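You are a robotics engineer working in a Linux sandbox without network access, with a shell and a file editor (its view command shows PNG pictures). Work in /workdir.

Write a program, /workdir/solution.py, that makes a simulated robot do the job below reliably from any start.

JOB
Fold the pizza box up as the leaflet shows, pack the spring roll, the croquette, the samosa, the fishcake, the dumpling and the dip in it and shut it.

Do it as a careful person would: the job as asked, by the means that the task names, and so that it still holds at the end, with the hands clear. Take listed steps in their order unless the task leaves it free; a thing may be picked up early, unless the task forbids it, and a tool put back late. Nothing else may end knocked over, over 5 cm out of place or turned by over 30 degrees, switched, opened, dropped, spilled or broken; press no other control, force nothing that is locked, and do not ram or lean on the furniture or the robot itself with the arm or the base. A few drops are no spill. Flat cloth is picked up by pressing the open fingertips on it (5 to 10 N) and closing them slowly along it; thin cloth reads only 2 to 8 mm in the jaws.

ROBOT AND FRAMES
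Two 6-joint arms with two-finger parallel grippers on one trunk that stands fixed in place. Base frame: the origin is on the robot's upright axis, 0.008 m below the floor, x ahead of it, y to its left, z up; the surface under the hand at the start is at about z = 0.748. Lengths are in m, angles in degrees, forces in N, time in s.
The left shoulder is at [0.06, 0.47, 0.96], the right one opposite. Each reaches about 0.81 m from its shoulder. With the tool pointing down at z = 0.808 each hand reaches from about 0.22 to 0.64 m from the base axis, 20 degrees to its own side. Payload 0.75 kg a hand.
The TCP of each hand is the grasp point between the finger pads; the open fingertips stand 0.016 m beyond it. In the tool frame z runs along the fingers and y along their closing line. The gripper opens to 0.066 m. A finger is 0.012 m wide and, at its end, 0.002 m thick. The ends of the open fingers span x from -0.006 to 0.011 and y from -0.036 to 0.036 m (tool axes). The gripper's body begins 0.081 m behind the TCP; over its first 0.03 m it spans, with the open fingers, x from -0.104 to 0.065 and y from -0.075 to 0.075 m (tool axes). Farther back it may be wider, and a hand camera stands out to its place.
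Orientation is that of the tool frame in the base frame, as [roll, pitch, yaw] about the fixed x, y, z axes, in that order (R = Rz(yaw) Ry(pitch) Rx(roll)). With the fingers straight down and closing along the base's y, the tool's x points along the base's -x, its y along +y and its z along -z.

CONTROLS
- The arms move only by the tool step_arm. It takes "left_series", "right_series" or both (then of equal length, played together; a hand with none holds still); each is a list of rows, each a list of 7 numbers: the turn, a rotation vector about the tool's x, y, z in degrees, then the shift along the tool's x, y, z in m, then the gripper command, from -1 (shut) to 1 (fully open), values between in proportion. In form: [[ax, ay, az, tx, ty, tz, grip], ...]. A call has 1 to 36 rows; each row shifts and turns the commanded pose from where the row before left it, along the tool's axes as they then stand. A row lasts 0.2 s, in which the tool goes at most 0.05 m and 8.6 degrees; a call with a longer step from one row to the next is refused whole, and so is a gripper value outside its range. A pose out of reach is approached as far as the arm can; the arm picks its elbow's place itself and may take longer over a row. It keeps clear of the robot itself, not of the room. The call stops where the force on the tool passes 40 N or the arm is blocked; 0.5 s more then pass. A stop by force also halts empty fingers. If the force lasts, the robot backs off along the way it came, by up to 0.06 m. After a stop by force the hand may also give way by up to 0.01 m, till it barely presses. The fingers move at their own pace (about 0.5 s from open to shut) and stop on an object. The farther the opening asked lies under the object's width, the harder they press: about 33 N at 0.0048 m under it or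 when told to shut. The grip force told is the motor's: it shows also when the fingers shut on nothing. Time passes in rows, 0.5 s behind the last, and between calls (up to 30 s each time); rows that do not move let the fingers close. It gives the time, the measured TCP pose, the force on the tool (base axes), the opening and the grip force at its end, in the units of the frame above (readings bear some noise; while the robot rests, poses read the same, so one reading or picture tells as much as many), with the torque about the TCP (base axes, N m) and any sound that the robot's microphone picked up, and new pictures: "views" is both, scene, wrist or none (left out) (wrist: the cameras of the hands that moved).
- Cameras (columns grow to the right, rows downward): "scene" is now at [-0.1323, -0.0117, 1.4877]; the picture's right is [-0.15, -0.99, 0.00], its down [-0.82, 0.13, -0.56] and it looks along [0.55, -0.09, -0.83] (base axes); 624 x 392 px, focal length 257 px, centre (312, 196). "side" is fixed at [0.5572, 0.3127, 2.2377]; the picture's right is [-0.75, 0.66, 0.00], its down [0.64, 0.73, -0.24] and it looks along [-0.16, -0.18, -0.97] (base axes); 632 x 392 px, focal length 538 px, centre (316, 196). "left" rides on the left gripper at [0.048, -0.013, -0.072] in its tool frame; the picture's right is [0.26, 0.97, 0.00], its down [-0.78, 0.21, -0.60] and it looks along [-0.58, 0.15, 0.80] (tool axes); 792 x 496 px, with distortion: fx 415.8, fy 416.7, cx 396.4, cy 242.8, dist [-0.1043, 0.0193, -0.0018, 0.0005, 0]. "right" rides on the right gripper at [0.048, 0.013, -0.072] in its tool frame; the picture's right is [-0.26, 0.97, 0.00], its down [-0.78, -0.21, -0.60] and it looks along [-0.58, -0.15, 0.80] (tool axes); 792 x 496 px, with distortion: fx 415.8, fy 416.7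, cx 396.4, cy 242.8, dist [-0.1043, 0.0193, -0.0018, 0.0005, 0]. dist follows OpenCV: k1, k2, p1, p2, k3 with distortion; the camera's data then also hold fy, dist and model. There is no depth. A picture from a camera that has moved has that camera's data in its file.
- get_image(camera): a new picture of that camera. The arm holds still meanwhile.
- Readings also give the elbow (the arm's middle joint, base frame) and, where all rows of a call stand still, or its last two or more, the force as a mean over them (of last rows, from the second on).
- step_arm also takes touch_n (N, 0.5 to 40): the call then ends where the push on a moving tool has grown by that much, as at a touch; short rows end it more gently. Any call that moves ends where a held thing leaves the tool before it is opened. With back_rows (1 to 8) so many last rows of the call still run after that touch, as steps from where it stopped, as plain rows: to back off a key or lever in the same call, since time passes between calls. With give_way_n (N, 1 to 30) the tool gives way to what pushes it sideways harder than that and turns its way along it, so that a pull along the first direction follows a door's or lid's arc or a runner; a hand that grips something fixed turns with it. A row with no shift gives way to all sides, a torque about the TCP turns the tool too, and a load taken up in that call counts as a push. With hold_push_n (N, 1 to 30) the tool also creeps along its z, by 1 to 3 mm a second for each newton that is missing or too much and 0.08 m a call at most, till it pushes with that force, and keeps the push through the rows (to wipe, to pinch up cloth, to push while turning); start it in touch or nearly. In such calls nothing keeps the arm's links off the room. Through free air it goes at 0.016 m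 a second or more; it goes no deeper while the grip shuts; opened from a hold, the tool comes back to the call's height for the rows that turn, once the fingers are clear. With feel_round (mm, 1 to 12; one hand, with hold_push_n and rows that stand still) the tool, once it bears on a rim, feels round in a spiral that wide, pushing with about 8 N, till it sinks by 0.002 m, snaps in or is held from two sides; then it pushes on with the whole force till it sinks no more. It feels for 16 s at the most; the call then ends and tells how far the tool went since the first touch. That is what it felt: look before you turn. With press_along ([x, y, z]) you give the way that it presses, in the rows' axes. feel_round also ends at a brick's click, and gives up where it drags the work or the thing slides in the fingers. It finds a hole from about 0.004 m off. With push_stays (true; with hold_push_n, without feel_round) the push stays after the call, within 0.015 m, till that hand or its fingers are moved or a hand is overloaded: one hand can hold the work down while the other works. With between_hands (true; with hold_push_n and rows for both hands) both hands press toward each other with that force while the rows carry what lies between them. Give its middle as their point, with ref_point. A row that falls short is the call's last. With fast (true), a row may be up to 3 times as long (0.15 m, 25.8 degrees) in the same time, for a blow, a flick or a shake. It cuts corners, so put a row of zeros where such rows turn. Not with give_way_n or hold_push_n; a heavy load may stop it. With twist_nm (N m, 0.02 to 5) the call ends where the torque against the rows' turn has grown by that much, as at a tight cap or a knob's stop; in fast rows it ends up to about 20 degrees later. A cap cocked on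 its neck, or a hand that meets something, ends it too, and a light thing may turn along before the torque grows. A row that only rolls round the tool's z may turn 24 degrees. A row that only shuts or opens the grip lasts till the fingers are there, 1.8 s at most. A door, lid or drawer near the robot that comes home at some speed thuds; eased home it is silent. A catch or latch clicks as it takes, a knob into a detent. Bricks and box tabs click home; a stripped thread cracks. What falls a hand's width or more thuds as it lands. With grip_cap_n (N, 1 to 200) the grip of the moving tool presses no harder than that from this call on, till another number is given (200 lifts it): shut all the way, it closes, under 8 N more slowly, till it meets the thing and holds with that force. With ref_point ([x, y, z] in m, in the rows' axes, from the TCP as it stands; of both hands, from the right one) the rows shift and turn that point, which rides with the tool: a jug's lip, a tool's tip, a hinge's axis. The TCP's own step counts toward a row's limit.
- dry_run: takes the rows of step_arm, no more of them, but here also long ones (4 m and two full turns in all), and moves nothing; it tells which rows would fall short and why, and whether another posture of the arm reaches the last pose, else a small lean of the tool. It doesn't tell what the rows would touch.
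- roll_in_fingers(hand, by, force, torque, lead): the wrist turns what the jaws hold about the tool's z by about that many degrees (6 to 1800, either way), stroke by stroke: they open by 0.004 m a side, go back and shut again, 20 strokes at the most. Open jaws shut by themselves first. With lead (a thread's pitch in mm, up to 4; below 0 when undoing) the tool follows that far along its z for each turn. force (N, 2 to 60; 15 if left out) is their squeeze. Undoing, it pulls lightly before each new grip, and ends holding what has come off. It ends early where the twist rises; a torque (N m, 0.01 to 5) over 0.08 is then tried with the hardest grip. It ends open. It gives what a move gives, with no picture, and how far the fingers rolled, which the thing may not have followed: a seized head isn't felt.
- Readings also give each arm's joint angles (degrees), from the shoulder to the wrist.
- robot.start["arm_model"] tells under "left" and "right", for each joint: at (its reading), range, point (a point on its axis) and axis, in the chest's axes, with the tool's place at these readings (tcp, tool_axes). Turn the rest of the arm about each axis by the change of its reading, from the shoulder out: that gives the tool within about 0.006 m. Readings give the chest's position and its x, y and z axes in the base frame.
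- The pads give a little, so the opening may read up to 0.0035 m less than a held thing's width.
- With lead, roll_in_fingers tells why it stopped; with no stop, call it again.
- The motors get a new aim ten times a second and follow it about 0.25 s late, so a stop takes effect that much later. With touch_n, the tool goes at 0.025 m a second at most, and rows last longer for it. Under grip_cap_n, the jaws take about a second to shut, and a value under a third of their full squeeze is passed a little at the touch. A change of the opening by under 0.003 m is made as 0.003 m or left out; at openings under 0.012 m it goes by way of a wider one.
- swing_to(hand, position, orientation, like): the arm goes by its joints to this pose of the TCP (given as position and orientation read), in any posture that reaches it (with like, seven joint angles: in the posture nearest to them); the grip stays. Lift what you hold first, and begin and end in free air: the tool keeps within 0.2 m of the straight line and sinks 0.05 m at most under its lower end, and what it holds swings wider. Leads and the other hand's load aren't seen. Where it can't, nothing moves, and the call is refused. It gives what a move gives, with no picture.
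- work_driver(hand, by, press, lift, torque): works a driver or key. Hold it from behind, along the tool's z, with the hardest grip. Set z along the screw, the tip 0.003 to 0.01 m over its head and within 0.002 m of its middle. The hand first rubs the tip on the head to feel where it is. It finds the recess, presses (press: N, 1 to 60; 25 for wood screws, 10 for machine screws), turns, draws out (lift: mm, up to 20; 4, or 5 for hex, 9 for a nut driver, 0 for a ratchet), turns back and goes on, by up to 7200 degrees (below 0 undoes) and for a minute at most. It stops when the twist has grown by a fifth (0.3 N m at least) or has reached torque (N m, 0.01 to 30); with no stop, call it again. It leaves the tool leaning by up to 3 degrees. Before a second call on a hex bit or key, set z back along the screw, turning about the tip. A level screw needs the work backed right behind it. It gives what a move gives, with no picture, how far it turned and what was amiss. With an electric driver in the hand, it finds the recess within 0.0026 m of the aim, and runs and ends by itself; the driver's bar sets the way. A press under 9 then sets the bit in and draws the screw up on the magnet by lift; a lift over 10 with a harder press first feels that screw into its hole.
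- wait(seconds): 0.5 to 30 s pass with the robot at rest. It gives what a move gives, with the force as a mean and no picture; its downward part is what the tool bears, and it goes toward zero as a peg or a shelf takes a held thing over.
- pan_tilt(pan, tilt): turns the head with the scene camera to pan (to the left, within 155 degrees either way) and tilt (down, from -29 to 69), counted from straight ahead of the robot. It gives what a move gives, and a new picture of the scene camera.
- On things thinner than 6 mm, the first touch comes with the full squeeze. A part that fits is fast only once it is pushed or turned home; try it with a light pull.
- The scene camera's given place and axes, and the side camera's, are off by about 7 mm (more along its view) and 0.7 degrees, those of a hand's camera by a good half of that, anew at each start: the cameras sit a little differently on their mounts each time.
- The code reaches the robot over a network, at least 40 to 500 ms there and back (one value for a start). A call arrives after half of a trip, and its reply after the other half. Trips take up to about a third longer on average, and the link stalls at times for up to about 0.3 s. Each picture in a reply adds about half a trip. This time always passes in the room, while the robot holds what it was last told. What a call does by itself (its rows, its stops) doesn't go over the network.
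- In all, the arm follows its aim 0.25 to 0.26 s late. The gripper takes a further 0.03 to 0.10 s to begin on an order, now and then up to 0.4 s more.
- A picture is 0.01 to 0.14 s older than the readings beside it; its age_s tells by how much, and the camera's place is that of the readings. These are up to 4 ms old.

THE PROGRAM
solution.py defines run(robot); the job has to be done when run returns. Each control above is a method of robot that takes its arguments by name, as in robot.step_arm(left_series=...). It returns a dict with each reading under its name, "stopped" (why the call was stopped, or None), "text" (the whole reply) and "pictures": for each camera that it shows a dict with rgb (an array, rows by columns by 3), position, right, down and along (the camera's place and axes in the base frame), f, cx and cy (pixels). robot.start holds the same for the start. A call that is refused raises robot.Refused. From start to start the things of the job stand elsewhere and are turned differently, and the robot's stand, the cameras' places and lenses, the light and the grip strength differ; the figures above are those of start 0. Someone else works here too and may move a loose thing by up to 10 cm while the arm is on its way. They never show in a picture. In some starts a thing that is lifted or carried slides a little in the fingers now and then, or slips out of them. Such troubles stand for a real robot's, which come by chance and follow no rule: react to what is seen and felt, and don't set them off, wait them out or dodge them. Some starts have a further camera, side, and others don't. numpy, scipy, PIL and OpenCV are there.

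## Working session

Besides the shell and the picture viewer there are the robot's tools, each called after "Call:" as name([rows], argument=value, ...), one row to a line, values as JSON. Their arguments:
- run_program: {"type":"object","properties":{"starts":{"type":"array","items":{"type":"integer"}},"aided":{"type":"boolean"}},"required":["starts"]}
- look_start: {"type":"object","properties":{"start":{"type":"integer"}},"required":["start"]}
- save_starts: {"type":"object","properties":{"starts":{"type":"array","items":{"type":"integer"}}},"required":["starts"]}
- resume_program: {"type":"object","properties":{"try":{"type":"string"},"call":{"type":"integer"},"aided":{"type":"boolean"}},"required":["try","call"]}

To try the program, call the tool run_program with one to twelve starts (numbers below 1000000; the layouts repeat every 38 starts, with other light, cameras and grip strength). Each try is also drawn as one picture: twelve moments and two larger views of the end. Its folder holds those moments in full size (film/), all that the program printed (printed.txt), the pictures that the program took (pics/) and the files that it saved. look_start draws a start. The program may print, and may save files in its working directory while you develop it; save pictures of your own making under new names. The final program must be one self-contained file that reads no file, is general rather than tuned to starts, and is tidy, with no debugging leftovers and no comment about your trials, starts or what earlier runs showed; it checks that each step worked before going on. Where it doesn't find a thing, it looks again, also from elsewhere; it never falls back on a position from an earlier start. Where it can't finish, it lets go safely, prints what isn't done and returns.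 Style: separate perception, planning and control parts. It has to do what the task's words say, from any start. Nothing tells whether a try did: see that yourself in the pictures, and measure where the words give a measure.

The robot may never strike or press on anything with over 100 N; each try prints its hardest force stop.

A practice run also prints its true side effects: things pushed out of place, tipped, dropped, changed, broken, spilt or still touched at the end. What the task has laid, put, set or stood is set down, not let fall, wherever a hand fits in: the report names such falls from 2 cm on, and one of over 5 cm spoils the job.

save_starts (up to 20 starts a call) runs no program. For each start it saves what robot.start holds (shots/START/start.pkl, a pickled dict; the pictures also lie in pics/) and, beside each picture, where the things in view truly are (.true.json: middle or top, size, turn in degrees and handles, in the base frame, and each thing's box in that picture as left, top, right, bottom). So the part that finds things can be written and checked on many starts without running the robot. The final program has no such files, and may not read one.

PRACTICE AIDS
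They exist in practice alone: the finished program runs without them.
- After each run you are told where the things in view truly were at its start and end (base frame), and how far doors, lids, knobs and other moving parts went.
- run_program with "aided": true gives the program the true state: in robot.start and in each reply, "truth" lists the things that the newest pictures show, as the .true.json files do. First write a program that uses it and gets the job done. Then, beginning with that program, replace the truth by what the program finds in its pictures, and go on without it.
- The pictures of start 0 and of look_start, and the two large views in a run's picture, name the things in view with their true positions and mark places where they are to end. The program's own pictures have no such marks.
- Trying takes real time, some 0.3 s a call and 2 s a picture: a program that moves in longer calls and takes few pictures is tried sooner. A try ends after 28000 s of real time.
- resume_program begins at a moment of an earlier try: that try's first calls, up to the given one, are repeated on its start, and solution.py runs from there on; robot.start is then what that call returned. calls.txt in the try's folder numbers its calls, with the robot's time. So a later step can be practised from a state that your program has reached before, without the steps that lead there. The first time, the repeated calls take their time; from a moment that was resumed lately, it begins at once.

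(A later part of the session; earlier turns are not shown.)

```bash
cd /workdir; cat src/d_plan.py
```

```text
# ===========================================================================
# Planning: hand poses against the box
# ===========================================================================
# A spin of 1 or -1 picks one of the two ways round that the hand can take the same grip.

def pry_pose(name, along, spin, box, inside, height, lean, gap):
    """One fingertip stands so far inside a crease; the other reaches out over the panel and is raised by the lean."""
    return (Box(box.frame).crease(name, 0) @ shift(-inside, along, height) @ turn(-Y, lean) @ shift(gap / 2)
            @ axes(-Z, spin * Y))


def grip_pose(name, along, pitch, spin, box, angle, radius, back=0.0):
    """The jaws lie on both faces of a panel folded by the angle; the fingers point at the crease, less the pitch."""
    return box.crease(name, angle) @ shift(radius, along) @ turn(Z, pitch) @ shift(back) @ axes(-X, spin * Y)


def poke_pose(x, roll, box, y, z, lean, offset=0.0):
    """The hand leans toward the front about a point of the box frame; the jaws' middle lies the offset behind it."""
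    return box.frame @ shift(x, y, z) @ turn(X, lean) @ shift(y=offset) @ turn(Z, roll) @ DOWN


def lid_point(wall, lid, reach):
    """y and z, in the box frame, of a point on the lid's outer face at a distance from its crease."""
    return place(BLANK.folded({"back wall": wall}).crease("lid", lid) @ shift(reach, 0, -CARD))[..., 1:].T


SIGHT = 18  # degrees off the fingers' direction at which a hand's camera has its clearest view


def viewpoint(target, heading, tilt, distance):
    """Hand pose from which its camera looks at the target."""
    return (shift(*target) @ turn(Z, heading) @ turn(-Y, tilt + SIGHT) @ shift(z=distance) @ turn(Y, SIGHT) @ DOWN
            @ shift(*-place(CAMERA_MOUNT["left"]) * (1, 0, 1)))


def rest_poses(side, target):
    """Hand poses out of the other arm's way, with the target in sight."""
    spots = SHOULDER[side] + np.array([(0.23, -0.04, 0.08), (0.21, -0.04, 0.17), (0.16, 0.13, 0.17)]) * (1, SIGN[side], 1)
    x, y, z = (target - spots - 0.09 * Z).T
    heading, tilt = np.degrees([np.arctan2(y, x), np.arctan2(np.hypot(x, y), -z)])
    return flat_pose(*spots.T, heading) @ turn(-Y, np.clip(tilt - SIGHT, 0, 35)) @ DOWN


SURVEY_POSES = {"left": [flat_pose(x, y, 1.04, yaw) @ DOWN for x, y, yaw in
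                         ((0.3, 0.2, 0), (0.34, 0.28, 60), (0.3, 0.42, 0), (0.34, 0.45, -90))],
                "right": [flat_pose(x, y, 1.04, yaw) @ DOWN for x, y, yaw in
                          ((0.26, -0.16, 0), (0.29, -0.35, 40), (0.39, -0.36, 90))]}


# ===========================================================================
# Planning: the ways in which each piece of work can be done
# ===========================================================================
# A task is a list of options. An option is a tuple of ways that are all needed, the working hand's first.

BLANK = Box(SAME)
TRAY = BLANK.folded(dict.fromkeys(SIDES + EARS + FRONT, 90))
PRESS_DEPTH = 0.02  # how far below the fingertips the command of a pressing hand lies


class Way:
    """One hand's part in a task.

    It has a pose function and, in the box frame, key poses (the first in free air), points that the card sweeps,
    and points that need the table under them.
    A hand that holds the box still does so at the second key pose, pressing down with some newtons.
    """

    def __init__(self, side, pose, keys, gap, cost=0.0, sweep=(), footing=(), press=0):
        self.side, self.pose, self.keys, self.gap, self.cost, self.press = side, pose, np.array(keys), gap, cost, press
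        self.sweep, self.footing = np.reshape(sweep, (-1, 3)), np.reshape(footing, (-1, 3))


def sweep_of(box, name, angles):
    """Points that the card passes through as a crease is folded."""
    return np.vstack([apply(box.folded({name: np.array(angles)}).panel_frame(part), at_height(PANELS[part].outline, 0))
                      .reshape(-1, 3) for part in carried_by([name])])


def side_by_side(works, holds):
    """Those pairs of a working and a holding way whose hands keep clear of each other."""
    def apart(work, hold):
        spans = hand_balls(work.keys, work.gap)[:, :, None] - hand_balls(hold.keys[1], hold.gap)
        return (np.linalg.norm(spans, axis=-1) - HAND_BALLS[:, 3] - HAND_BALLS[:, 3:]).min()

    return [(work, hold) for work, hold in product(works, holds) if work.side != hold.side and apart(work, hold) > 0.015]


@cache
def pry_task(name, alongs=(0, -0.04, 0.04, -0.07, 0.07)):
    options = []
    for side, along, spin in product(HANDS, alongs, (1, -1)):
        pose = partial(pry_pose, name, along, spin)
        keys = [pose(BLANK, *key, FULL_GAP) for key in
                ((-0.02, 0.095, -8), (0.012, 0.05, -5), (0.012, -0.008, -5), (0.012, -PRESS_DEPTH, 0), (0.012, -PRESS_DEPTH, 30))]
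        pin = place(pose(BLANK, 0.012, 0, 0, 0))
        options.append((Way(side, pose, keys, FULL_GAP, 2 * abs(along), sweep_of(BLANK, name, [30]), pin),))
    return options


def ear_root_task(ear):
    """Ways to pry a side up at the root of an ear, whose raised edge gives the finger a better hold."""
    side = PANELS[ear].parent
    return pry_task(side, (0.111 * PANELS[ear].crease[:3, 0] @ PANELS[side].crease[:3, 1],))


@cache
def ear_lift_task(side):
    return [lift + pry for ear in EARS if PANELS[ear].parent == side
            for lift, pry in product(pry_task(ear, (0,)), ear_root_task(ear))]


@cache
def side_fold_task(name):
    options = []
    for side, along, pitch, spin in product(HANDS, (0, -0.05, 0.05), (0, -20, 20), (1, -1)):
        pose = partial(grip_pose, name, along, pitch, spin)
        keys = [*shift(0.015 * SIGN[name.split()[0]]) @ pose(BLANK, 90, [0.075, 0.008]), *pose(BLANK, [75, 110, 143], 0.03)]
        options.append((Way(side, pose, keys, FULL_GAP, abs(along) + abs(pitch) / 200),))
    return options


@cache
def carry_ways(name):
    ways = []
    for side, along, pitch, spin in product(HANDS, (0, -0.05, 0.05), (0, -30, 30), (1, -1)):
        pose = partial(grip_pose, name, along, pitch, spin)
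        ways.append(Way(side, pose, pose(BLANK, 88, 0.025, [0.055, 0]), 0.045, abs(along) + abs(pitch) / 300))
    return ways


@cache
def pin_ways():
    """Ways to hold the blank still by pressing on a part that lies flat."""
    ways = []
    for side, y, lean in (("right", -0.125, 50), ("right", -0.135, 30), ("right", -0.19, 45), ("right", -0.2, 25),
                          ("left", 0.2, -25), ("left", 0.3, 0)):
        for x, roll in product((-0.07, 0, 0.07), (0, 90, 180, 270)):
            pose = partial(poke_pose, x, roll, y=y, lean=lean)
            ways.append(Way(side, pose, pose(BLANK, z=[0.05, CARD, -0.01]), 0.0, footing=(x, y, 0), press=8))
    return ways


def twist_ways(box, name, sides, radius, height, slants, angles):
    """Ways to grip an upright panel from above, at a height over the middle of its crease, and turn it."""
    up = PANELS[name].crease[:3, 1] @ PANELS[PANELS[name].parent].crease[:3, 0]
    ways = []
    for side, (rank, slant), spin in product(sides, enumerate(slants), (1, -1)):
        pose = partial(grip_pose, name, up * height, up * (90 - slant), spin, radius=radius)
        ways.append(Way(side, pose, [pose(box, angles[0], back=0.045), *pose(box, np.linspace(*angles, 7))], 0.035, rank / 20))
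    return ways


@cache
def ear_task(name, start=0):
    return side_by_side(twist_ways(TRAY, name, HANDS, 0.04, 0.005, [0], (start, 160)), pin_ways())


def poke_ways(side, xs, rolls, keys, gap, sweep=(), footing=()):
    poses = [partial(poke_pose, x, roll) for x, roll in product(xs, rolls)]
    return [Way(side, pose, [pose(BLANK, *key) for key in keys], gap, 2 * abs(pose.args[0] - xs[0]), sweep, footing)
            for pose in poses]


@cache
def slide_ways():
    keys = [(0.07, 0.07, 0), (0.07, -0.008, 0)]
    return [way for side in HANDS
            for way in poke_ways(side, (0, -0.04, 0.04), (0, 180), keys, FULL_GAP, footing=(-0.04, 0.1, 0))]


def standing_sides(box):
    return [name for name in SIDES if box.angles[name] > 40]


def moving_ways(box):
    """Ways to take the box by a side, clear of the lid; while no side stands, to press on the blank."""
    lid = [solid for name, solid in zip(PANELS, box.placed(SAME).solids) if name in carried_by(["lid"])]
    return [way for name in standing_sides(box) for way in carry_ways(name)
            if min((solid.distance(hand_balls(way.keys, way.gap)) - HAND_BALLS[:, 3]).min() for solid in lid) > 0.01
            ] or slide_ways()


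def hold_ways(side, name, ys, pitches, press):
    """Ways to hold the tray down by a side, the hand leaning toward the front by the pitch."""
    ways, s = [], SIGN[name.split()[0]]
    for y, pitch, spin in product(ys, pitches, (1, -1)):
        pose = partial(grip_pose, name, y * s, -pitch * s, spin)
        keys = [*pose(BLANK, 90, 0.03, [0.08, 0]), pose(BLANK, 90, 0.015)]
        ways.append(Way(side, pose, keys, 0.04, abs(y - ys[0]) + abs(pitch - pitches[0]) / 200, press=press))
    return ways


@cache
def front_task():
    """The right hand rolls the front over while the left one holds the tray; then the left one pinches it home."""
    options = []
    for name, roll in zip(SIDES, (0, 180)):
        x = 0.068 * SIGN[name.split()[0]]
        wedges = poke_ways("right", [x], [roll], [(-0.228, 0.06, 30), (-0.222, 0.005, 32), (-0.207, 0.005, 38),
                                                  (-0.071, 0.053, 43, -0.026), (-0.102, 0.035, 40)], 0.0)
        pinches = poke_ways("left", [-x], [roll], [(-0.087, 0.085, 0), (-0.103, 0.006, 0)], 0.055)
        options += product(wedges, hold_ways("left", name, (0.04, 0), (0, -20, -35), 12), pinches)
    return options


@cache
def tray_ways():
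    return [way for name in SIDES for way in hold_ways("right", name, [-0.05], (35, 25, 45), 15)]


def lid_at(box, wall, lid):
    return box.folded({"back wall": wall, "lid": lid})


def behind_lid(wall, lid, flap):
    """y, z and lean of shut fingers that get under the lid's edge, stand it up and go down behind it."""
    edge = PANELS["lid"].width + PANELS["lid flap"].width * max(np.cos(np.radians(flap)), 0)
    totals = np.linspace(max(wall + lid - 8, 2), max(wall + lid - 8, 93), 10)
    y, z = lid_point(wall, totals - wall, np.linspace(edge - 0.016, 0.185, 10))
    leans = np.interp(totals, (0, 25), (-42, -60))
    crease_y, crease_z = lid_point(wall, 90, 0)
    return [(y[0] + 0.04, max(z[0] + 0.02, 0.07), leans[0]), *zip(y, z, leans),
            (crease_y - 0.003, crease_z + 0.06, -60), (crease_y + 0.022, 0.035, -55), (0.185, 0.005, -48)]


BACK_WALL_PUSH = [(0.138, 0.005, -48), (0.137, 0.02, -48), (0.123, 0.032, -48), (0.11, 0.036, -48)]


def back_wall_ways(wall, lid, flap, xs=(0, -0.05, 0.05), more_keys=()):
    keys = [*behind_lid(wall, lid, flap), *BACK_WALL_PUSH, *more_keys]
    return poke_ways("left", xs, (0, 180), keys[:1] + keys[1:11:3] + keys[11:], 0.0,
                     sweep_of(TRAY.folded({"back wall": wall, "lid flap": flap}), "lid", np.linspace(lid, 90 - wall, 8)))


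@cache
def back_wall_task(wall=0, lid=0, flap=0):
    return list(product(back_wall_ways(wall, lid, flap), tray_ways()))


@cache
def wing_task(name, wall=42, lid=35, start=0):
    return list(product(twist_ways(lid_at(TRAY, wall, lid), name, ["left"], 0.034, 0.055, (15, 10, 5, 0, -10), (start, 160)),
                        tray_ways()))


FLAP_FOLD = [(18, 22, 90), (18, 22, 142), (18, 22, 90), (25, 33, 88)]  # angles of back wall, lid and flap


@cache
def flap_task(wall=42, lid=35, flap=0):
    wall, lid, flap = np.transpose([(wall, lid, flap)] * 2 + FLAP_FOLD + FLAP_FOLD[-1:])
    works = []
    for along, pitch, spin in product((0, -0.04, 0.04), (0, -15, 15), (1, -1)):
        pose = partial(grip_pose, "lid flap", along, pitch, spin, radius=0.025)
        keys = pose(lid_at(TRAY, wall, lid), flap, back=np.r_[0.045, np.zeros(len(flap) - 2), 0.045])
        works.append(Way("left", pose, keys, 0.05, 2 * abs(along) + abs(pitch) / 150))
    return list(product(works, tray_ways()))


LID_PUSH = [(0.123, 0.034, -70), (0.11, 0.036, -68), (0.11, 0.036, -36), (0.11, 0.036, -34)]  # the lower of the open fingers
BOX_STOP = [(-0.135, 0.1, 50), (-0.122, 0.042, 50), (-0.112, 0.042, 50)]
FLAP_TUCK = [(58, 25, 0.062), (74, 25, 0.062), (75, 32, 0.036), (81.5, 33, 0.03), (81.5, 20, 0.06), (90, 20, 0.06)]


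def tuck_key(lid, lean, gap):
    """One fingertip lies on the lid, at that angle, near its edge; the other hangs over the edge, before the flap."""
    return *lid_point(90, lid, 0.172), lean, -gap / 2


@cache
def closing_task(wall=30, lid=15, flap=85):
    """The left hand pushes the lid over from behind while the right one stops the box and then tucks the flap in."""
    pushes = back_wall_ways(wall, lid, flap, [0], [(*key, -FULL_GAP / 2) for key in LID_PUSH])
    return list(product(pushes, poke_ways("right", [0], (0, 180), BOX_STOP + [tuck_key(*key) for key in FLAP_TUCK], 0.0)))


@cache
def reach_task(slot):
    """The right hand, which can get at the foods, gets to a place in the box."""
    poses = [flat_pose(*slot, [0.08, 0.01], yaw) @ turn(-Y, 25) @ DOWN for yaw in (60, 90, 120)]
    return [(Way("right", None, keys, 0.05),) for keys in poses]


def folds_left(box):
    """The folding tasks that the box still needs, in their order."""
    needs = [(task(name), name, angle) for name in SIDES
             for task, angle in ((ear_lift_task, 7), (pry_task, 40), (side_fold_task, 68))]
    needs += [(ear_task(name), name, 60) for name in EARS]
    needs += [(front_task(), "front wall", 70), (back_wall_task(), "lid", 15)]
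    needs += [(wing_task(name), name, 60) for name in WINGS] + [(flap_task(), "lid flap", 70)]
    return [task for task, name, angle in needs if box.angles[name] < angle]


# ===========================================================================
# Planning: choosing ways, places for the box and routes for the arms
# ===========================================================================

def joint_margin(q):
    return np.minimum(q - JOINT_LOW, JOINT_HIGH - q).min(-1)


def joint_line(start, goal):
    return np.linspace(start, goal, int(np.max(abs(goal - start) / (3.5, 3.5, 5, 6, 6, 6))) + 2)[1:]


EASILY, BARELY = 0.12, -0.15  # merits that will do: as a rule, and where there is no better place


class Planner:
    """Rates poses by their ease: 1 with room to spare, 0 at the limit of the joints or of the free space."""

    def __init__(self, world, calibration):
        self.world, self.calibration = world, calibration

    def things(self):
        """What stands on the table besides the box, each with the distance to keep from it."""
        world = self.world
        return [(LEAFLET.at(world.leaflet), 0.015), (BOARD.at(world.board), 0.004)] + [
            (FOOD_SOLIDS[name].at(frame), 0.006) for name, frame in world.foods.items()]

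    @staticmethod
    def clearance(balls, things):
        """How much room an arm has to spare; its upper arm may come near the robot's body."""
        lower = len(BALL_RADII) - len(LINK_SHARES)
        spare = [(solid.distance(balls) - BALL_RADII).min(-1) - margin for solid, margin in things]
        spare += [(solid.distance(balls) - BALL_RADII)[..., :lower].min(-1) - 0.016 for solid in ROBOT_BODY]
        return np.min(spare, axis=0)

    def ease(self, side, poses, gap, things):
        q = joints_for(side, poses)
        return np.minimum(np.minimum(joint_margin(q - self.calibration.offsets[side]) / 10, 1),
                          self.clearance(arm_balls(side, q, gap), things) / 0.02)

    def on_map(self, layer, points):
        return map_coordinates(self.world.table_map[layer], np.moveaxis(TABLE_GRID.cells(points), -1, 0), order=1, cval=-1)

    def card_room(self, points):
        """How far the card is from touching something."""
        solids = [*ROBOT_BODY, LEAFLET.at(self.world.leaflet), BOARD.at(self.world.board @ shift(z=0.02))]
        return np.min([solid.distance(points).min(-1) for solid in solids], axis=0)

    def way_ease(self, way, frames):
        poses = frames[:, None] @ way.keys
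        q = joints_for(way.side, poses)
        ease = np.minimum(joint_margin(q - self.calibration.offsets[way.side]).min(1) / 10, 1)
        ease[abs(np.diff(q, axis=1)).max((1, 2)) > 170] = -1
        able = ease > BARELY
        if able.any():
            poses = poses[able]
            limits = [self.ease(way.side, poses, way.gap, self.things()).min(1)]
            limits += list((self.on_map(0, apply(frames[able], way.footing)).T - 0.006) / 0.02)
            if len(way.sweep):
                limits.append((self.card_room(apply(frames[able], way.sweep)) - 0.004) / 0.015)
            ease[able] = np.min(limits, axis=0)
        return ease

    def rate(self, task, frames):
        """The merit of each option with the box at each frame; it is negative where the option can't be done."""
        eases = {way: self.way_ease(way, frames) for way in set().union(*task)}
        return np.array([np.min([eases[way] for way in option], axis=0) * (1 - sum(way.cost for way in option))
                         for option in task])

    def choose(self, task, held=None, least=EASILY):
        """The best option with the box where it is, if possible one that keeps the held way; None without any."""
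        merits = self.rate(task, self.world.box.frame[None])[:, 0]
        best = np.argmax(merits + [held in option and merit > 0.2 for option, merit in zip(task, merits)])
        return task[best] if merits[best] > least else None

    def box_room(self, frames):
        """How much room the box has to spare at each frame."""
        box = self.world.box.placed(SAME)
        rim = np.flatnonzero(RIM_PARTS < len(PANELS))[::4]
        outline = np.vstack([moved(box.frames[RIM_PARTS[rim]], RIM_POINTS[rim]), sweep_of(box, "floor", [0])])
        outline = apply(frames, outline[(abs(outline[:, 0]) > 0.09) | (abs(outline[:, 1]) > 0.1)])
        floor = apply(frames, at_height(0.8 * PANELS["floor"].outline, 0))
        return np.min([self.card_room(outline) - 0.012, self.on_map(1, outline).min(-1) - 0.012,
                       self.on_map(0, floor).min(-1)], axis=0)

    def good_places(self, tasks, spacing, least):
        """Steps in x, y and yaw to places for the first task; those come first that serve most of the following ones."""
        now = self.world.box.frame
        yaws = np.arange(-48, 49, spacing * 640) if standing_sides(self.world.box) else yaw_of(now)
        x, y, yaw = np.reshape(np.meshgrid(np.arange(0.25, 0.6, spacing), np.arange(-0.1, 0.45, 0.0125), yaws), (3, -1))
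        frames = flat_pose(x, y, now[2, 3], yaw)
        steps = np.column_stack([x - now[0, 3], y - now[1, 3], yaw - yaw_of(now)])
        scores = -2 * np.hypot(steps[:, 0], steps[:, 1]) - abs(steps[:, 2]) / 200
        room = self.box_room(frames)
        merit = np.where(room > 0, 0.5 + room / 0.02, -1)
        for rank, task in enumerate(tasks):
            able = merit > least
            if able.any():
                merit[able] = np.minimum(merit[able], self.rate(task, frames[able]).max(0))
            scores += np.where(merit > least, np.minimum(merit, 0.7) * (1 if rank else 3), 0 if rank else -np.inf)
        return steps[np.argsort(-scores)[:min(np.isfinite(scores).sum(), 100)]]

    def find_move(self, tasks):
        """The way to move the box to a good place for the tasks, and its frames on the way there."""
        now, ways = self.world.box.frame, moving_ways(self.world.box)
        even = np.linspace(0, 1, 11)
        early, late = np.minimum(2 * even, 1), np.maximum(2 * even - 1, 0)
        timings = [(even, even, even), *product((late, early), (early, late), (even, early, late))]
        for spacing, least in (0.0125, EASILY), (0.00625, BARELY):
            for step, timing in product(self.good_places(tasks, spacing, least + 0.1), timings):
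                dx, dy, turned = step[:, None] * timing
                path = shift(dx, dy) @ now @ turn(Z, turned)
                room = self.box_room(path)
                if room.min() > min(room[0], -0.002) - 0.002:
                    merits = self.rate([(way,) for way in ways], path).min(1)
                    if merits.max() > least:
                        return ways[merits.argmax()], path
        raise Setback("there is no place to which the box can be moved for the next step")

    def route(self, side, start, goal, gap, other_balls):
        """Joint angles from start to goal that keep the arm clear of everything."""
        table = Solid(np.array([[0, 0, 1, -self.world.table_height]]))
        things = [(solid, 0) for solid in [table, *self.world.box.solids, *[solid for solid, _ in self.things()]]]

        def room(q):
            balls = arm_balls(side, q, gap)
            spans = cdist(balls.reshape(-1, 3), other_balls).reshape(*balls.shape[:-1], -1)
            return np.minimum(self.clearance(balls, things), ((spans - BALL_RADII).min(-1) - BALL_RADII).min(-1))

        ends = np.array([start, goal])
        end_room = room(ends).min()
        if room(joint_line(start, goal)).min() > min(0.03, end_room - 0.001):
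            return joint_line(start, goal)
        raised = joints_for(side, shift(z=[0.03, 0.07, 0.12, 0.2, 0.3])[:, None] @ forward(side, ends)).reshape(-1, 6)
        drawn_in = [np.r_[q[0], bend, q[3:]] for q in ends for bend in ((-20, 90), (-10, 60), (-25, 120))]
        nodes = np.vstack([ends, raised[joint_margin(raised) > 0], drawn_in])
        costs, least = np.zeros((2, len(nodes), len(nodes)))
        for i, j in combinations(range(len(nodes)), 2):
            rooms = room(joint_line(nodes[i], nodes[j]))
            costs[i, j] = np.sum(1 + (np.maximum(0.04 - rooms, 0) / 0.012) ** 4)
            least[i, j] = least[j, i] = rooms.min()
        _, toward_goal = shortest_path(costs, directed=False, indices=1, return_predecessors=True)
        path, node = [], 0
        while node != 1:
            if least[node, toward_goal[node]] < min(0.004, end_room) - 0.003:
                raise Setback(f"the {side} arm has no free route")
            path += list(joint_line(nodes[node], nodes[toward_goal[node]]))
            node = toward_goal[node]
        return path

    def rest_pose(self, side):
        poses = rest_poses(side, place(self.world.box.frame))
        things = self.things() + [(solid, 0.01) for solid in self.world.box.solids]
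        return poses[np.minimum(self.ease(side, poses, FULL_GAP, things), 0.5).argmax()]

    def viewpoints(self, side, targets, distance):
        """Joint angles at which a hand's camera looks at one of the targets from free space."""
        heading, tilt = np.reshape(np.meshgrid(np.arange(0, 360, 30), [-15, 5, 25]), (2, -1))
        poses = np.concatenate([viewpoint(target, heading, tilt, distance) for target in targets])
        things = self.things() + [(solid, 0.02) for solid in self.world.box.solids]
        return joints_for(side, poses[self.ease(side, poses, FULL_GAP, things) > 0.9])


def most_varied(stances, taken, count):
    """Picks joint angles that differ as much as can be from those taken and from each other."""
    picked = []
    while len(picked) < min(count, len(stances)):
        weights = np.array([1.5, 1.5, 1, 1.5, 1.5, 0.5])
        picked.append(stances[cdist(stances * weights, (taken + picked) * weights).min(1).argmax()])
    return picked
```

```bash
cd /workdir; cat src/d_zfood.py src/e_arm.py
```

```text
# ===========================================================================
# Planning: taking the foods to the box
# ===========================================================================

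CARRY_HEIGHT = 0.07  # of a food's underside over the table
Stage = namedtuple("Stage", "merit side grip goal")  # the hand's pose in the food's frame, and the food's next frame


def width_of(name):
    return np.ptp(FOODS[name].outline[:, 1])


def grips_on(name):
    """Hand poses in a food's frame, and the merit of each: the more upright the better."""
    step = FOODS[name].grip_step
    turns = product(range(0, 360, step), (0, -15, 15, -25, 25, -33, 33), (0, -15, 15, -28, 28) if step == 180 else [0])
    yaw, pitch, roll = np.transpose([angles for angles in turns if np.hypot(*angles[1:]) < 34])
    poses = flat_pose(0, 0, 0.012, yaw) @ turn(Y, pitch) @ turn(X, roll) @ DOWN @ shift(z=0.0065 - abs(roll) / 20000)
    return poses, 1 - (pitch / 55) ** 2 - (roll / 40) ** 2


def carry_path(world, start, goal):
    """A food's frames on its level way from over the start to over the goal."""
    start, goal = [shift(z=world.table_height + CARRY_HEIGHT - frame[2, 3]) @ frame for frame in (start, goal)]
    return np.array([start, *between(start, goal, 0.02, 6)])


class FoodPlanner:
    """Finds the hand, the grip and the place for one food's next move."""

    def __init__(self, planner, name):
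        self.planner, self.world, self.name = planner, planner.world, name
        self.grips, self.grip_merits = grips_on(name)
        self.others = [FOOD_SOLIDS[other].at(frame) for other, frame in self.world.foods.items() if other != name]
        self.things = [(LEAFLET.at(self.world.leaflet), 0.015)]
        self.things += [(solid, -0.005) for solid in self.others + self.world.box.solids[1:]]

    def ease(self, side, poses):
        poses = np.stack([poses, poses @ shift(z=-0.07), shift(z=CARRY_HEIGHT) @ poses])
        ease = np.zeros(poses.shape[1:-2])
        able = joint_margin(joints_for(side, poses)).min(0) > 0
        if able.any():
            ease[able] = self.planner.ease(side, poses[:, able], width_of(self.name) + 0.008, self.things).min(0)
        return np.where(ease > 0.2, np.minimum(ease, 0.7), 0)

    def can_carry(self, side, grip, start, goal):
        q = joints_for(side, carry_path(self.world, start, goal) @ grip) - self.planner.calibration.offsets[side]
        return joint_margin(q).min() > 0 and abs(np.diff(q, axis=0)).max() < 40 and self.ease(side, goal @ grip) > 0

    def free(self, frames):
        """Those of the frames at which the food touches no other."""
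        rim = apply(frames, np.vstack([rim_of(FOODS[self.name].outline, 0.004)[0], np.zeros(3)]))
        return frames[np.min([solid.distance(rim).min(-1) for solid in self.others + ROBOT_BODY], axis=0) > 0.003]

    def best_stage(self, start, goals):
        stages = []
        for side in HANDS:
            merits = self.ease(side, start @ self.grips) * self.grip_merits
            grips = self.grips[merits > 0]
            merits = self.ease(side, goals[:, None] @ grips) * merits[merits > 0]
            merits *= 1 - abs(yaw_of(inverse(start) @ goals))[:, None] / 900
            stages += [Stage(merits[i, j], side, grips[j], goals[i]) for i, j in np.argwhere(merits > 0)]
        stages.sort(key=lambda stage: -stage.merit)
        return next((stage for stage in stages if self.can_carry(stage.side, stage.grip, start, stage.goal)), None)

    def slots(self):
        """The food's frames at its place in the box or, if that is taken, at the nearest free one."""
        slot = np.array(FOODS[self.name].slot)
        yaws = (90, 270) if FOODS[self.name].period == 180 else range(0, 360, 30)
        for spot in [slot, *sorted(product(np.linspace(-0.05, 0.05, 11), repeat=2), key=lambda s: np.linalg.norm(s - slot))]:
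            frames = self.free(self.world.box.frame @ flat_pose(*spot, CARD / 2, yaws))
            if len(frames):
                return frames
        raise Setback(f"there is no room for the {self.name} in the box")

    def is_home(self):
        return np.linalg.norm(place(self.world.foods[self.name]) - place(self.slots()[0])) < 0.02

    def halfway_places(self):
        """Places on the board or in the box where one hand can leave the food for the other, the likeliest first."""
        spots = [self.world.board @ shift(x, y, BOARD_HEIGHT)
                 for x, y in product(np.linspace(-0.06, 0.06, 5), np.linspace(-0.12, 0.12, 9))]
        spots += [self.world.box.frame @ shift(x, y, CARD / 2) for x, y in product((-0.04, 0), (-0.04, -0.01))]
        spots.sort(key=lambda spot: max(np.linalg.norm(place(spot) - SHOULDER[side]) for side in HANDS))
        places = [self.free(spot @ turn(Z, range(0, 360, 30))) for spot in spots]
        return [frames for frames in places if len(frames)][:12]

    def next_stage(self):
        """The move to the food's slot or, if no hand can make that, to a place from which one can."""
        start, slots = self.world.foods[self.name], self.slots()
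        stage = self.best_stage(start, slots)
        for frames in [] if stage else self.halfway_places():
            onward = [self.best_stage(frame, slots) is not None for frame in frames]
            stage = self.best_stage(start, frames[onward])
            if stage:
                break
        if stage is None:
            raise Setback(f"no hand can take the {self.name} to the box")
        return stage


# ===========================================================================
# Control: the arms
# ===========================================================================

JOINT_STIFFNESS = np.array([80, 220, 200, 80, 100, 20])  # N m a radian
MOST_ROWS = 36


class Rig:
    """The robot's arms and cameras, and its newest readings."""

    def __init__(self, robot):
        self.robot, self.reply, self.calibration = robot, robot.start, Calibration()
        self.arms = {side: Arm(self, side) for side in HANDS}
        self.sounds = []

    def call(self, control, **arguments):
        try:
            reply = getattr(self.robot, control)(**arguments)
        except self.robot.Refused as refusal:
            raise Setback(f"the robot refused {control}: {refusal}") from refusal
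        self.sounds += re.findall(r"\w+", reply.get("heard", ""))
        return reply

    def wait(self, seconds):
        self.reply = self.call("wait", seconds=seconds)

    def views(self, cameras):
        self.wait(0.5)
        return [View(self.reply | self.call("get_image", camera=camera), camera, self.calibration) for camera in cameras]


class Arm:
    """Moves the true fingertips of one soft arm, allowing for sag, friction and wanted forces."""

    def __init__(self, rig, side):
        self.rig, self.side = rig, side
        self.trim = np.zeros(6)  # what is left of the following error, learnt on the way
        self.heading = np.zeros(6)  # the way each joint last turned, from -1 to 1
        self.force, self.finger = np.zeros(3), 0
        self.gap_asked = FULL_GAP
        self.carrying = False  # whether it matters if a thing leaves the jaws
        self.goal = self.read()  # joint angles as they should read
        self.command = forward(side, self.goal + self.give(self.goal)[0]) @ inverse(TIP)
        if np.linalg.norm(step_of(DOWN @ self.command)[:3]) < 3:
            self.command[:3, :3] = DOWN[:3, :3]

    def read(self):
        return read_joints(self.rig.reply, self.side)

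    @property
    def offsets(self):
        return self.rig.calibration.offsets[self.side]

    @property
    def joints(self):
        return self.goal + self.offsets

    @property
    def aim(self):
        return forward(self.side, self.joints)

    @property
    def hand(self):
        return forward(self.side, self.read() + self.offsets)

    @property
    def gap(self):
        return self.rig.reply[f"{self.side}_finger_gap"]

    @property
    def balls(self):
        return arm_balls(self.side, self.joints, self.gap)

    def fingertip(self, finger):
        return place(self.hand @ shift(y=finger * self.gap / 2))

    def finger_toward(self, direction):
        return np.sign(self.aim[:3, 1] @ direction)

    def give(self, q):
        """Lead that each joint needs against the arm's weight, and against its friction."""
        elbow, wrist, hand = arm_chain(self.side, q)
        load = (8.7 * elbow + 8.9 * wrist + 2.9 * place(hand) - 20.5 * SHOULDER[self.side]) @ turn(Z, q[0])[:3, 0]
        return np.array([0, 0.4 - 0.24 * load, -0.3, 0, 0, 0]), np.array([0.33, 0.11 * abs(load), 0.42, 0.05, 0.07, 0.3])

    def rows_to(self, q):
        """Rows that bring the read joint angles to q while the fingertips exert the present force."""
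        self.heading = np.clip(self.heading + (q - self.goal) / 0.25, -1, 1)
        self.goal = q
        sag, friction = self.give(q)
        lead = friction * self.heading
        if self.force.any():
            points = place(forward(self.side, q + np.eye(7, 6) / 100) @ shift(y=self.finger * self.gap / 2))
            push = np.degrees((points[:6] - points[6]) @ self.force / np.radians(0.01) / JOINT_STIFFNESS)
            lead = push + np.where(lead * push < 0, lead * np.exp(-(push / friction) ** 2), lead)
        rows = []
        for pose in between(self.command, forward(self.side, q + sag + lead + self.trim) @ inverse(TIP), 0.049, 8.5):
            rows.append([*step_of(inverse(self.command) @ pose).tolist(), 2 * self.gap_asked / FULL_GAP - 1])
            self.command = pose
        return rows

    def follow(self, path, gap=None, squeeze=None, push=None, finger=None):
        """Goes through true joint angles.

        The jaws go to the gap with the squeeze (N) at most. The push (N, base axes) is built up on the way,
        at the finger on that side of the tool's y axis or, with 0, at both. What is left out stays as it was.
        """
        self.gap_asked = self.gap_asked if gap is None else float(np.clip(gap, 0, FULL_GAP))
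        self.finger = self.finger if finger is None else finger
        options = {} if squeeze is None else {"grip_cap_n": float(squeeze)}
        steps = list(zip(path, np.linspace(self.force, self.force if push is None else push, len(path) + 1)[1:]))
        while steps:
            rows, sources = [], []
            for i, (q, self.force) in enumerate(steps):
                rows += self.rows_to(q - self.offsets)
                sources += [i] * (len(rows) - len(sources))
                if len(rows) > MOST_ROWS - 4:
                    break
            self.rig.reply = reply = self.rig.call("step_arm", **{f"{self.side}_series": rows}, **options)
            trouble = reply["stopped"] or "".join(text for name, text in reply.items() if "out of reach" in name)
            if not trouble:
                steps = steps[sources[-1] + 1:]
                continue
            self.take_stock()
            if self.carrying or "left the tool" not in trouble:
                self.force = np.zeros(3)
                raise Setback(f"the {self.side} arm was held up: {trouble}")
            steps = steps[sources[min(int(re.search(r"row (\d+)", trouble)[1]), len(rows)) - 1]:]

    def take_stock(self):
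        """After a stop the robot commands the pose that it measures."""
        self.goal = self.read()
        self.command = forward(self.side, self.goal) @ inverse(TIP)
        self.trim = np.zeros(6)

    def move(self, *poses, metres=0.02, degrees=5, **options):
        """Goes straight from pose to pose, by at most the given metres and degrees a row."""
        steps = [step for pair in zip((self.aim, *poses), poses) for step in between(*pair, metres, degrees)]
        path = joints_for(self.side, np.array(steps))
        if joint_margin(path - self.offsets).min() < -4:
            raise Setback(f"a pose is out of the {self.side} arm's reach")
        self.follow(path, **options)

    def back_off(self, distance, **options):
        self.move(self.aim @ shift(z=-distance), **options)

    def stay(self, rows=3, **options):
        self.follow([self.joints] * rows, **options)

    @property
    def lag(self):
        return np.linalg.norm(place(self.hand) - place(self.aim))

    def settle(self, within=0.0015):
        """Takes up the following error in free air."""
        for _ in range(4):
            if self.lag < within:
                return
            lag = self.goal - self.read()
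            self.trim += lag * [0.8, 0.8, 0.8, 0.5, 0.5, 0.5]
            self.heading = np.clip(self.heading + lag / 0.15, -1, 1)
            self.stay(1)

    def press(self, push, finger=0):
        """Builds up a push on what the fingertips touch, at the depth where they are found to bear."""
        self.stay(push=0.4 * push, finger=finger)
        short = (self.fingertip(finger) - place(self.aim @ shift(y=finger * self.gap / 2))) @ unit(push)
        self.move(*[shift(*short * unit(push)) @ self.aim] * 3, push=push)

    def shut(self, squeeze):
        """Closes the jaws till they come to rest."""
        for _ in range(6):
            before = self.gap
            self.stay(4, gap=0, squeeze=squeeze)
            if self.gap < CARD or self.gap > before - 0.0005:
                return

    def grip_card(self):
        self.shut(25)
        if not 0.0008 < self.gap < 0.012:
            raise Setback(f"the {self.side} hand missed the card")

    def let_go(self, gap):
        """Stops pushing before the jaws open, so that the fingers neither jump nor drag."""
        if self.force.any():
            self.move(*[shift(z=0.003) @ self.aim] * 2, push=0)
        self.stay(gap=gap)
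```

```bash
cd /workdir; cat src/f_bench.py src/g_fold.py
```

```text
# ===========================================================================
# Control: looking, travelling, holding and moving the box
# ===========================================================================

class Bench:
    """The robot at the table, with what it knows of the things there."""

    def __init__(self, robot):
        self.rig = Rig(robot)
        self.arms = self.rig.arms
        self.world = self.planner = None
        self.held = None  # the way in which a hand now holds the box still
        self.seen_at = None  # the readings at the last look

    @property
    def box(self):
        return self.world.box

    def expect(self, angles):
        self.world.box = self.box.folded(angles)

    def survey(self):
        """Finds the things from high up, then calibrates arms and cameras on close views of them."""
        rig, views = self.rig, []
        for side in reversed(HANDS):
            arm = self.arms[side]
            for q in joints_for(side, np.array(SURVEY_POSES[side])):
                arm.follow(joint_line(arm.joints, q), gap=FULL_GAP)
                views += rig.views([side])
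        views += rig.views(["scene"])
        fingers = {side: match_fingers([view for view in views if view.camera == side]) for side in HANDS}
        for view in views:
            view.hidden = view.robot_mask()
        learn_table_colour(views)
        world = find_things(views, TABLE_GUESS)
        learn_table_colour(views, world)
        world = calibrate(views, fingers, world, (40, 30, 20, 10))
        self.adopt(calibrate(views, fingers, find_things(views, world.table_height), (15, 10, 6)))
        close_views = []
        for side in HANDS:
            arm = self.arms[side]
            targets = [place(self.world.board), *apply(self.box.frame, [(x, y, 0) for x in (-0.07, 0.07) for y in (-0.13, 0.15)])]
            stances = self.planner.viewpoints(side, targets[side == "left":], 0.22)
            for q in sorted(most_varied(stances, [arm.joints], 5), key=lambda q: -q[5] * SIGN[side]):
                self.travel(arm, forward(side, q))
                close_views += rig.views([side])
            self.rest(arm)
        self.adopt(calibrate(views + close_views, fingers, self.world, (30, 15, 8, 5)))
        learn_table_colour(views, self.world)
        self.world.table_map = map_table(views, self.world)
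        self.world.foods = find_foods([view for view in views if view.camera != "left"], FOODS, place(self.world.board),
                                      0.16, self.world.table_height + BOARD_HEIGHT)

    def adopt(self, world):
        self.world, self.planner = world, Planner(world, self.rig.calibration)

    def travel(self, arm, pose, gap=None):
        route = self.planner.route(arm.side, arm.joints, joints_for(arm.side, pose), max(arm.gap, gap or 0),
                                   self.arms[OTHER[arm.side]].balls)
        arm.follow(route, gap=gap)

    def rest(self, arm):
        pose = self.planner.rest_pose(arm.side)
        if np.linalg.norm(place(pose) - place(arm.aim)) > 0.005:
            self.travel(arm, pose, FULL_GAP)

    def look(self, arm, ranges=None, roam=True):
        """Finds the box anew, and the angles of the creases in ranges; in doubt the arm looks from elsewhere."""
        ranges = ranges or {}
        views, stances = self.rig.views([arm.side, OTHER[arm.side], "scene"]), [arm.joints]
        while True:
            try:
                self.world.update_box(track_box(views, self.world, ranges))
                self.seen_at = self.rig.reply
                return
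            except Setback:
                targets = [place(self.box.crease(name, 0)) for name in ranges] or [place(self.box.frame)]
                fresh = most_varied(self.planner.viewpoints(arm.side, targets, 0.28), stances, 1)
                if not roam or not fresh or len(stances) > 3:
                    raise
            stances += fresh
            self.travel(arm, forward(arm.side, stances[-1]), FULL_GAP)
            views = self.rig.views([arm.side, "scene"]) + [view for view in views if view.camera in HANDS]

    def glance(self, ranges):
        """Takes rough angles from the head camera alone, so that the arms can find their way round the box."""
        self.world.box = search_angles(self.rig.views(["scene"]), self.box, ranges)

    def hover(self, way):
        """Brings a hand to the start of a way and looks from there; tells whether the box was where it was expected."""
        arm, expected = self.arms[way.side], self.box.frame @ way.keys[0]
        if self.seen_at is not self.rig.reply or not is_near(arm.aim, expected):
            self.travel(arm, expected, way.gap)
            self.look(arm)
            if not is_near(self.box.frame @ way.keys[0], expected):
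                return False
            if not is_near(arm.aim, expected):
                self.travel(arm, expected, way.gap)
        return True

    def get_ready(self, task):
        """Brings the box to where the task can be done and the hands to their starts; gives the option chosen."""
        least = EASILY
        for _ in range(6):
            option = self.planner.choose(task, self.held, least)
            if option is None:
                self.move_box([task, *folds_left(self.box)])
                least = BARELY
                continue
            work, hold = option[0], next((way for way in option if way.press), None)
            if hold is not self.held:
                self.release_hold()
            if hold is None:
                self.rest(self.arms[OTHER[work.side]])
            if (hold is self.held or self.take_hold(hold)) and self.hover(work):
                return option
        raise Setback("the box did not stay where it was needed")

    def take_hold(self, way):
        arm = self.arms[way.side]
        self.rest(self.arms[OTHER[way.side]])
        if not self.hover(way):
            return False
        start, pose = self.box.frame @ way.keys[:2]
        arm.move(start, pose @ shift(z=-0.008), gap=way.gap)
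        arm.settle(0.002)
        arm.move(pose, metres=0.004)
        if way.gap < FULL_GAP:
            arm.shut(200)
        arm.press(-way.press * Z)
        self.held = way
        return True

    def release_hold(self):
        if self.held:
            way, self.held = self.held, None
            arm = self.arms[way.side]
            arm.let_go(way.gap)
            arm.move(arm.aim @ inverse(way.keys[1]) @ way.keys[0])

    def slip_under(self, arm, path, hinge, degrees):
        """The holding hand tips the box about a line across it, so that the other one gets under an edge that lay flat."""
        holder, axis = self.arms[self.held.side], self.box.frame @ shift(y=hinge)
        level = holder.aim
        arm.move(shift(z=0.008) @ path[0], gap=0, squeeze=10)
        arm.settle()
        holder.stay(2, push=0)
        holder.move(*[axis @ turn(X, degrees) @ inverse(axis) @ level] * 3, metres=0.005, degrees=1.5)
        snap(holder.side,'scene') #DBG
        arm.move(*path, metres=0.005)
        snap(arm.side,'scene') #DBG
        holder.move(level, metres=0.005, degrees=1.5)
        holder.press(-self.held.press * Z)

    def grip_side(self, way, radius):
        """Grips a side from above, standing it up if it leans out; gives the radius at which it is held."""
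        arm, name = self.arms[way.side], way.pose.args[0]
        outward = self.box.crease(name, self.box.angles[name])[:3, 0] * (1, 1, 0)
        aside = shift(*outward * WALL_HEIGHT / 2)
        radius = radius if self.box.angles[name] > 60 else 0.009
        arm.move(*aside @ way.pose(self.box, 90, radius, [0.07 - radius] * 2), gap=0.03 + 0.06 * np.linalg.norm(outward))
        arm.move(aside @ way.pose(self.box, 90, radius))
        arm.settle(0.002)
        arm.move(way.pose(self.box, 90, radius), metres=0.004, gap=0, squeeze=15)
        arm.grip_card()
        return radius

    def move_box(self, tasks):
        """Slides the box to a place that suits the tasks: by a side if one stands, else by pressing on the blank."""
        self.release_hold()
        sides = standing_sides(self.box)
        way, path = self.planner.find_move(tasks)
        if len(between(path[0], path[-1], 0.006, 2)) == 1:
            return
        arm = self.arms[way.side]
        self.rest(self.arms[OTHER[way.side]])
        if not self.hover(way):
            return
        if sides:
            self.grip_side(way, 0.025)
        else:
            arm.move(way.pose(self.box, 0.07, 0.012, 0), gap=way.gap)
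            arm.move(way.pose(self.box, 0.07, CARD / 2, 0), metres=0.004)
            arm.press(-6 * Z)
        grip = inverse(self.box.frame) @ arm.aim
        arm.move(*path[1:] @ grip, metres=0.01, degrees=2.5)
        self.world.update_box(self.box.placed(path[-1]))
        if sides:
            arm.settle(0.002)
        arm.let_go(max(arm.gap, 0.03))
        arm.move(path[-1] @ way.keys[0])
        self.look(arm, {name: (20, 100) for name in sides if self.box.angles["front wall"] < 70})


# ===========================================================================
# Control: folding the tray
# ===========================================================================

def pry_once(bench, way):
    """One fingertip pins the card by the crease; the other presses on the panel's edge and lifts it as the hand leans."""
    arm, name = bench.arms[way.side], way.pose.args[0]
    angle, crease = bench.box.angles[name], Box(bench.box.frame).crease(name, 0)
    span = PANELS[name].width * np.cos(np.radians(angle)) + CARD / 2 * np.sin(np.radians(angle))
    inside = min(0.062 - span, 0.015 if angle < 20 else FULL_GAP)
    pose, pin = partial(way.pose, bench.box), arm.finger_toward(-crease[:3, 0])
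    leans = np.arange(24, 40, 2)
    ease = bench.planner.ease(way.side, pose(inside, -PRESS_DEPTH, leans, 0.056), FULL_GAP, bench.planner.things())
    squeeze, push = (7, -12 * Z) if name in EARS else (14, -17 * Z - 3 * crease[:3, 0])

    def lean_to(lean, width, **options):
        arm.move(*[pose(inside, arm.fingertip(pin)[2] - crease[2, 3], lean, width)] * 3, degrees=2.5, finger=pin, **options)

    lean = -5.5 if angle < 12 else -1
    arm.move(pose(inside, 0.05, lean, FULL_GAP), pose(inside, 0.0135, lean, FULL_GAP), gap=FULL_GAP)
    arm.settle()
    if angle < 12:  # the outer fingertip has to lie as low as it can, so it feels for the table first
        arm.move(pose(inside, 0.005, lean, FULL_GAP), metres=0.005)
        arm.stay(push=-6 * Z, finger=-pin)
        table, lean = arm.fingertip(-pin)[2], 0
        arm.move(*[pose(inside, table + CARD - crease[2, 3], lean, FULL_GAP)] * 3, degrees=3, push=push, finger=pin)
        for wanted in 0.0012, -0.0003:
            lean -= np.degrees((arm.fingertip(-pin)[2] - table - wanted) / FULL_GAP)
            lean_to(lean, FULL_GAP)
    else:
        arm.move(pose(inside, CARD / 2, lean, FULL_GAP), metres=0.005)
        arm.press(push, pin)
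    lean_to(lean, FULL_GAP - 0.005, gap=FULL_GAP - 0.016, squeeze=squeeze)
    st=lambda:'[%d g%.1f f%.0f F%d]'%(lean,arm.gap*1e3,bench.rig.reply[arm.side+'_finger_force'],bench.rig.reply[arm.side+'_wrist_force'][2]) #DBG
    s=st() #DBG
    for lean in np.linspace(lean, max(leans[ease > 0], default=22), 6)[1:]:
        lean_to(lean, arm.gap - 0.001, gap=max(arm.gap - 0.01, 0.012), squeeze=squeeze)
        s+=st() #DBG
    bench.rig.wait(10)
    dbg(s) #DBG
    lean_to(lean, arm.gap, push=-5 * Z)
    lean_to(lean, FULL_GAP, gap=FULL_GAP)
    arm.move(*[shift(z=0.004) @ arm.aim] * 2, push=0)
    arm.move(pose(inside, 0.06, 0, FULL_GAP), bench.box.frame @ way.keys[0])
    bench.look(arm, {name: (0, angle + 50)})


def pry_up(bench, side):
    """Lifts a side off the table; each time its crease keeps a little more of the bend."""
    for _ in attempts(lambda: bench.box.angles[side] > 40, f"the {side} would not come up", 10):
        ear = max(carried_by([side]) - {side}, key=bench.box.angles.get)
        if bench.box.angles[side] > 7:
            task = pry_task(side)
        else:
            task = ear_root_task(ear) if bench.box.angles[ear] > 12 else ear_lift_task(side)
        pry_once(bench, bench.get_ready(task)[0])


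def overfold(arm, pose, start, top, seconds):
    """Card springs back, so a crease is held well beyond square for a while."""
    arm.move(*pose(np.linspace(start, top, int((top - start) / 6) + 2)), degrees=8)
    arm.rig.wait(seconds)
    arm.move(*pose(np.linspace(top, 93, 10)), degrees=8)
    arm.let_go(0.03)
    arm.back_off(0.045)


def fold_sides(bench):
    def readiness(name):
        return bench.box.angles[name] + bench.planner.rate(ear_lift_task(name), bench.box.frame[None]).max()

    for name in sorted(SIDES, key=readiness, reverse=True):
        for _ in attempts(lambda: bench.box.angles[name] > 72, f"the {name} does not stand"):
            pry_up(bench, name)
            way, = bench.get_ready(side_fold_task(name))
            arm, pose = bench.arms[way.side], partial(way.pose, bench.box)
            radius = bench.grip_side(way, 0.03)
            if radius < 0.03:
                arm.move(*pose([125, 80], radius), degrees=4)
                arm.stay(2, gap=0.02)
                arm.move(pose(78, 0.03), metres=0.006)
                arm.grip_card()
            overfold(arm, partial(pose, radius=0.03), 90, 143, 20)
            bench.expect(dict.fromkeys(carried_by([name]), 0) | {name: 85})
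            bench.look(arm, {name: (20, 110)})


def twist(bench, way, name, box, seconds):
    """Grips an upright panel from above and turns it about its crease, which then lies as in the given box."""
    arm, angle = bench.arms[way.side], bench.box.angles[name]
    arm.move(*way.pose(bench.box, angle, back=[0.04, 0]), gap=way.gap)
    arm.settle()
    arm.grip_card()
    overfold(arm, partial(way.pose, box), angle, 160, seconds)
    bench.expect({name: 90})


def fold_ears(bench):
    for name in EARS:
        side = PANELS[name].parent
        for _ in attempts(lambda: bench.box.angles[name] > (84 if "back" in name else 75), f"the {name} does not stay in"):
            way, _ = bench.get_ready(ear_task(name, *rounded_angles(bench.box, [name])))
            twist(bench, way, name, bench.box.folded({side: 88}), 20)
            bench.look(bench.arms[way.side], {side: (60, 110), name: (0, 130)})


def roll_front_over(bench, wedge):
    """Shut fingers lift the front; opened, one curls it over the ears while the other stands the wall up."""
    arm, pose = bench.arms[wedge.side], partial(wedge.pose, bench.box)
    bench.slip_under(arm, pose([-0.222, -0.207], 0.005, [32, 38]), 0.4, -3.2)
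    snap('right') #DBG
    arm.move(*pose([-0.192, -0.175, -0.15], [0.022, 0.043, 0.063], 40), metres=0.008)
    snap('right') #DBG
    arm.move(pose(-0.15, 0.063, 43, -0.026), gap=0.052, metres=0.012)
    arm.move(*pose([-0.119, -0.092, -0.072, -0.071], [0.072, 0.068, 0.063, 0.053], 43, -0.026), metres=0.006)
    arm.settle(0.003)
    snap('right') #DBG


def press_front_home(bench, wedge, pinch):
    """One hand pinches the inner wall ever lower against the front wall; the other then presses the tabs in."""
    presser, pincher, box = bench.arms[wedge.side], bench.arms[pinch.side], bench.box

    def astride(gap, z):
        return pinch.pose(box, gap / 2 - HALF_LENGTH - 0.002, z, 0)

    bench.travel(pincher, astride(0.043, 0.085), pinch.gap)
    pincher.settle()
    pincher.move(astride(0.043, 0.052), metres=0.008)
    for gap, z in (0.043, 0.05), (0.04, 0.036), (0.035, 0.025), (0.031, 0.014), (0.029, 0.007), (0.022, 0.007):
        pincher.move(*[astride(gap, z)] * 3, gap=gap, squeeze=200 if z < 0.01 else 15, push=-5 * Z * (z > 0.02), finger=0)
        snap('left') #DBG
    pincher.move(*[astride(0.011, 0.007)] * 6, gap=0)
    snap('left') #DBG
    presser.back_off(0.06)
    presser.move(wedge.pose(box, -0.102, 0.08, 40), gap=0)
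    presser.move(wedge.pose(box, -0.102, 0.063, 40))
    presser.settle()
    presser.move(wedge.pose(box, -0.102, 0.054, 40), metres=0.004)
    pincher.stay(squeeze=6)
    presser.press(-10 * Z)
    presser.stay(5, push=-20 * Z)
    snap('right') #DBG
    pincher.stay(gap=0.03)
    presser.stay(push=-25 * Z)
    snap('right') #DBG
    presser.stay(push=0)
    presser.move(wedge.pose(box, -0.11, 0.07, 40), wedge.pose(box, -0.17, 0.11, 30))
    pincher.move(astride(0.03, 0.09), gap=FULL_GAP)


def fold_front(bench):
    locked = dict.fromkeys(SIDES + EARS[:2] + FRONT, 90)
    for _ in attempts(lambda: min(bench.box.angles[name] for name in FRONT) > 75, "the front wall does not stay locked"):
        wedge, _, pinch = bench.get_ready(front_task())
        roll_front_over(bench, wedge)
        bench.expect({"front wall": 88, "wall top": 65, "inner wall": 55})
        bench.release_hold()
        press_front_home(bench, wedge, pinch)
        bench.expect(locked)
        bench.look(bench.arms[pinch.side], dict.fromkeys(FRONT, (0, 90)))
    bench.expect(locked)
```

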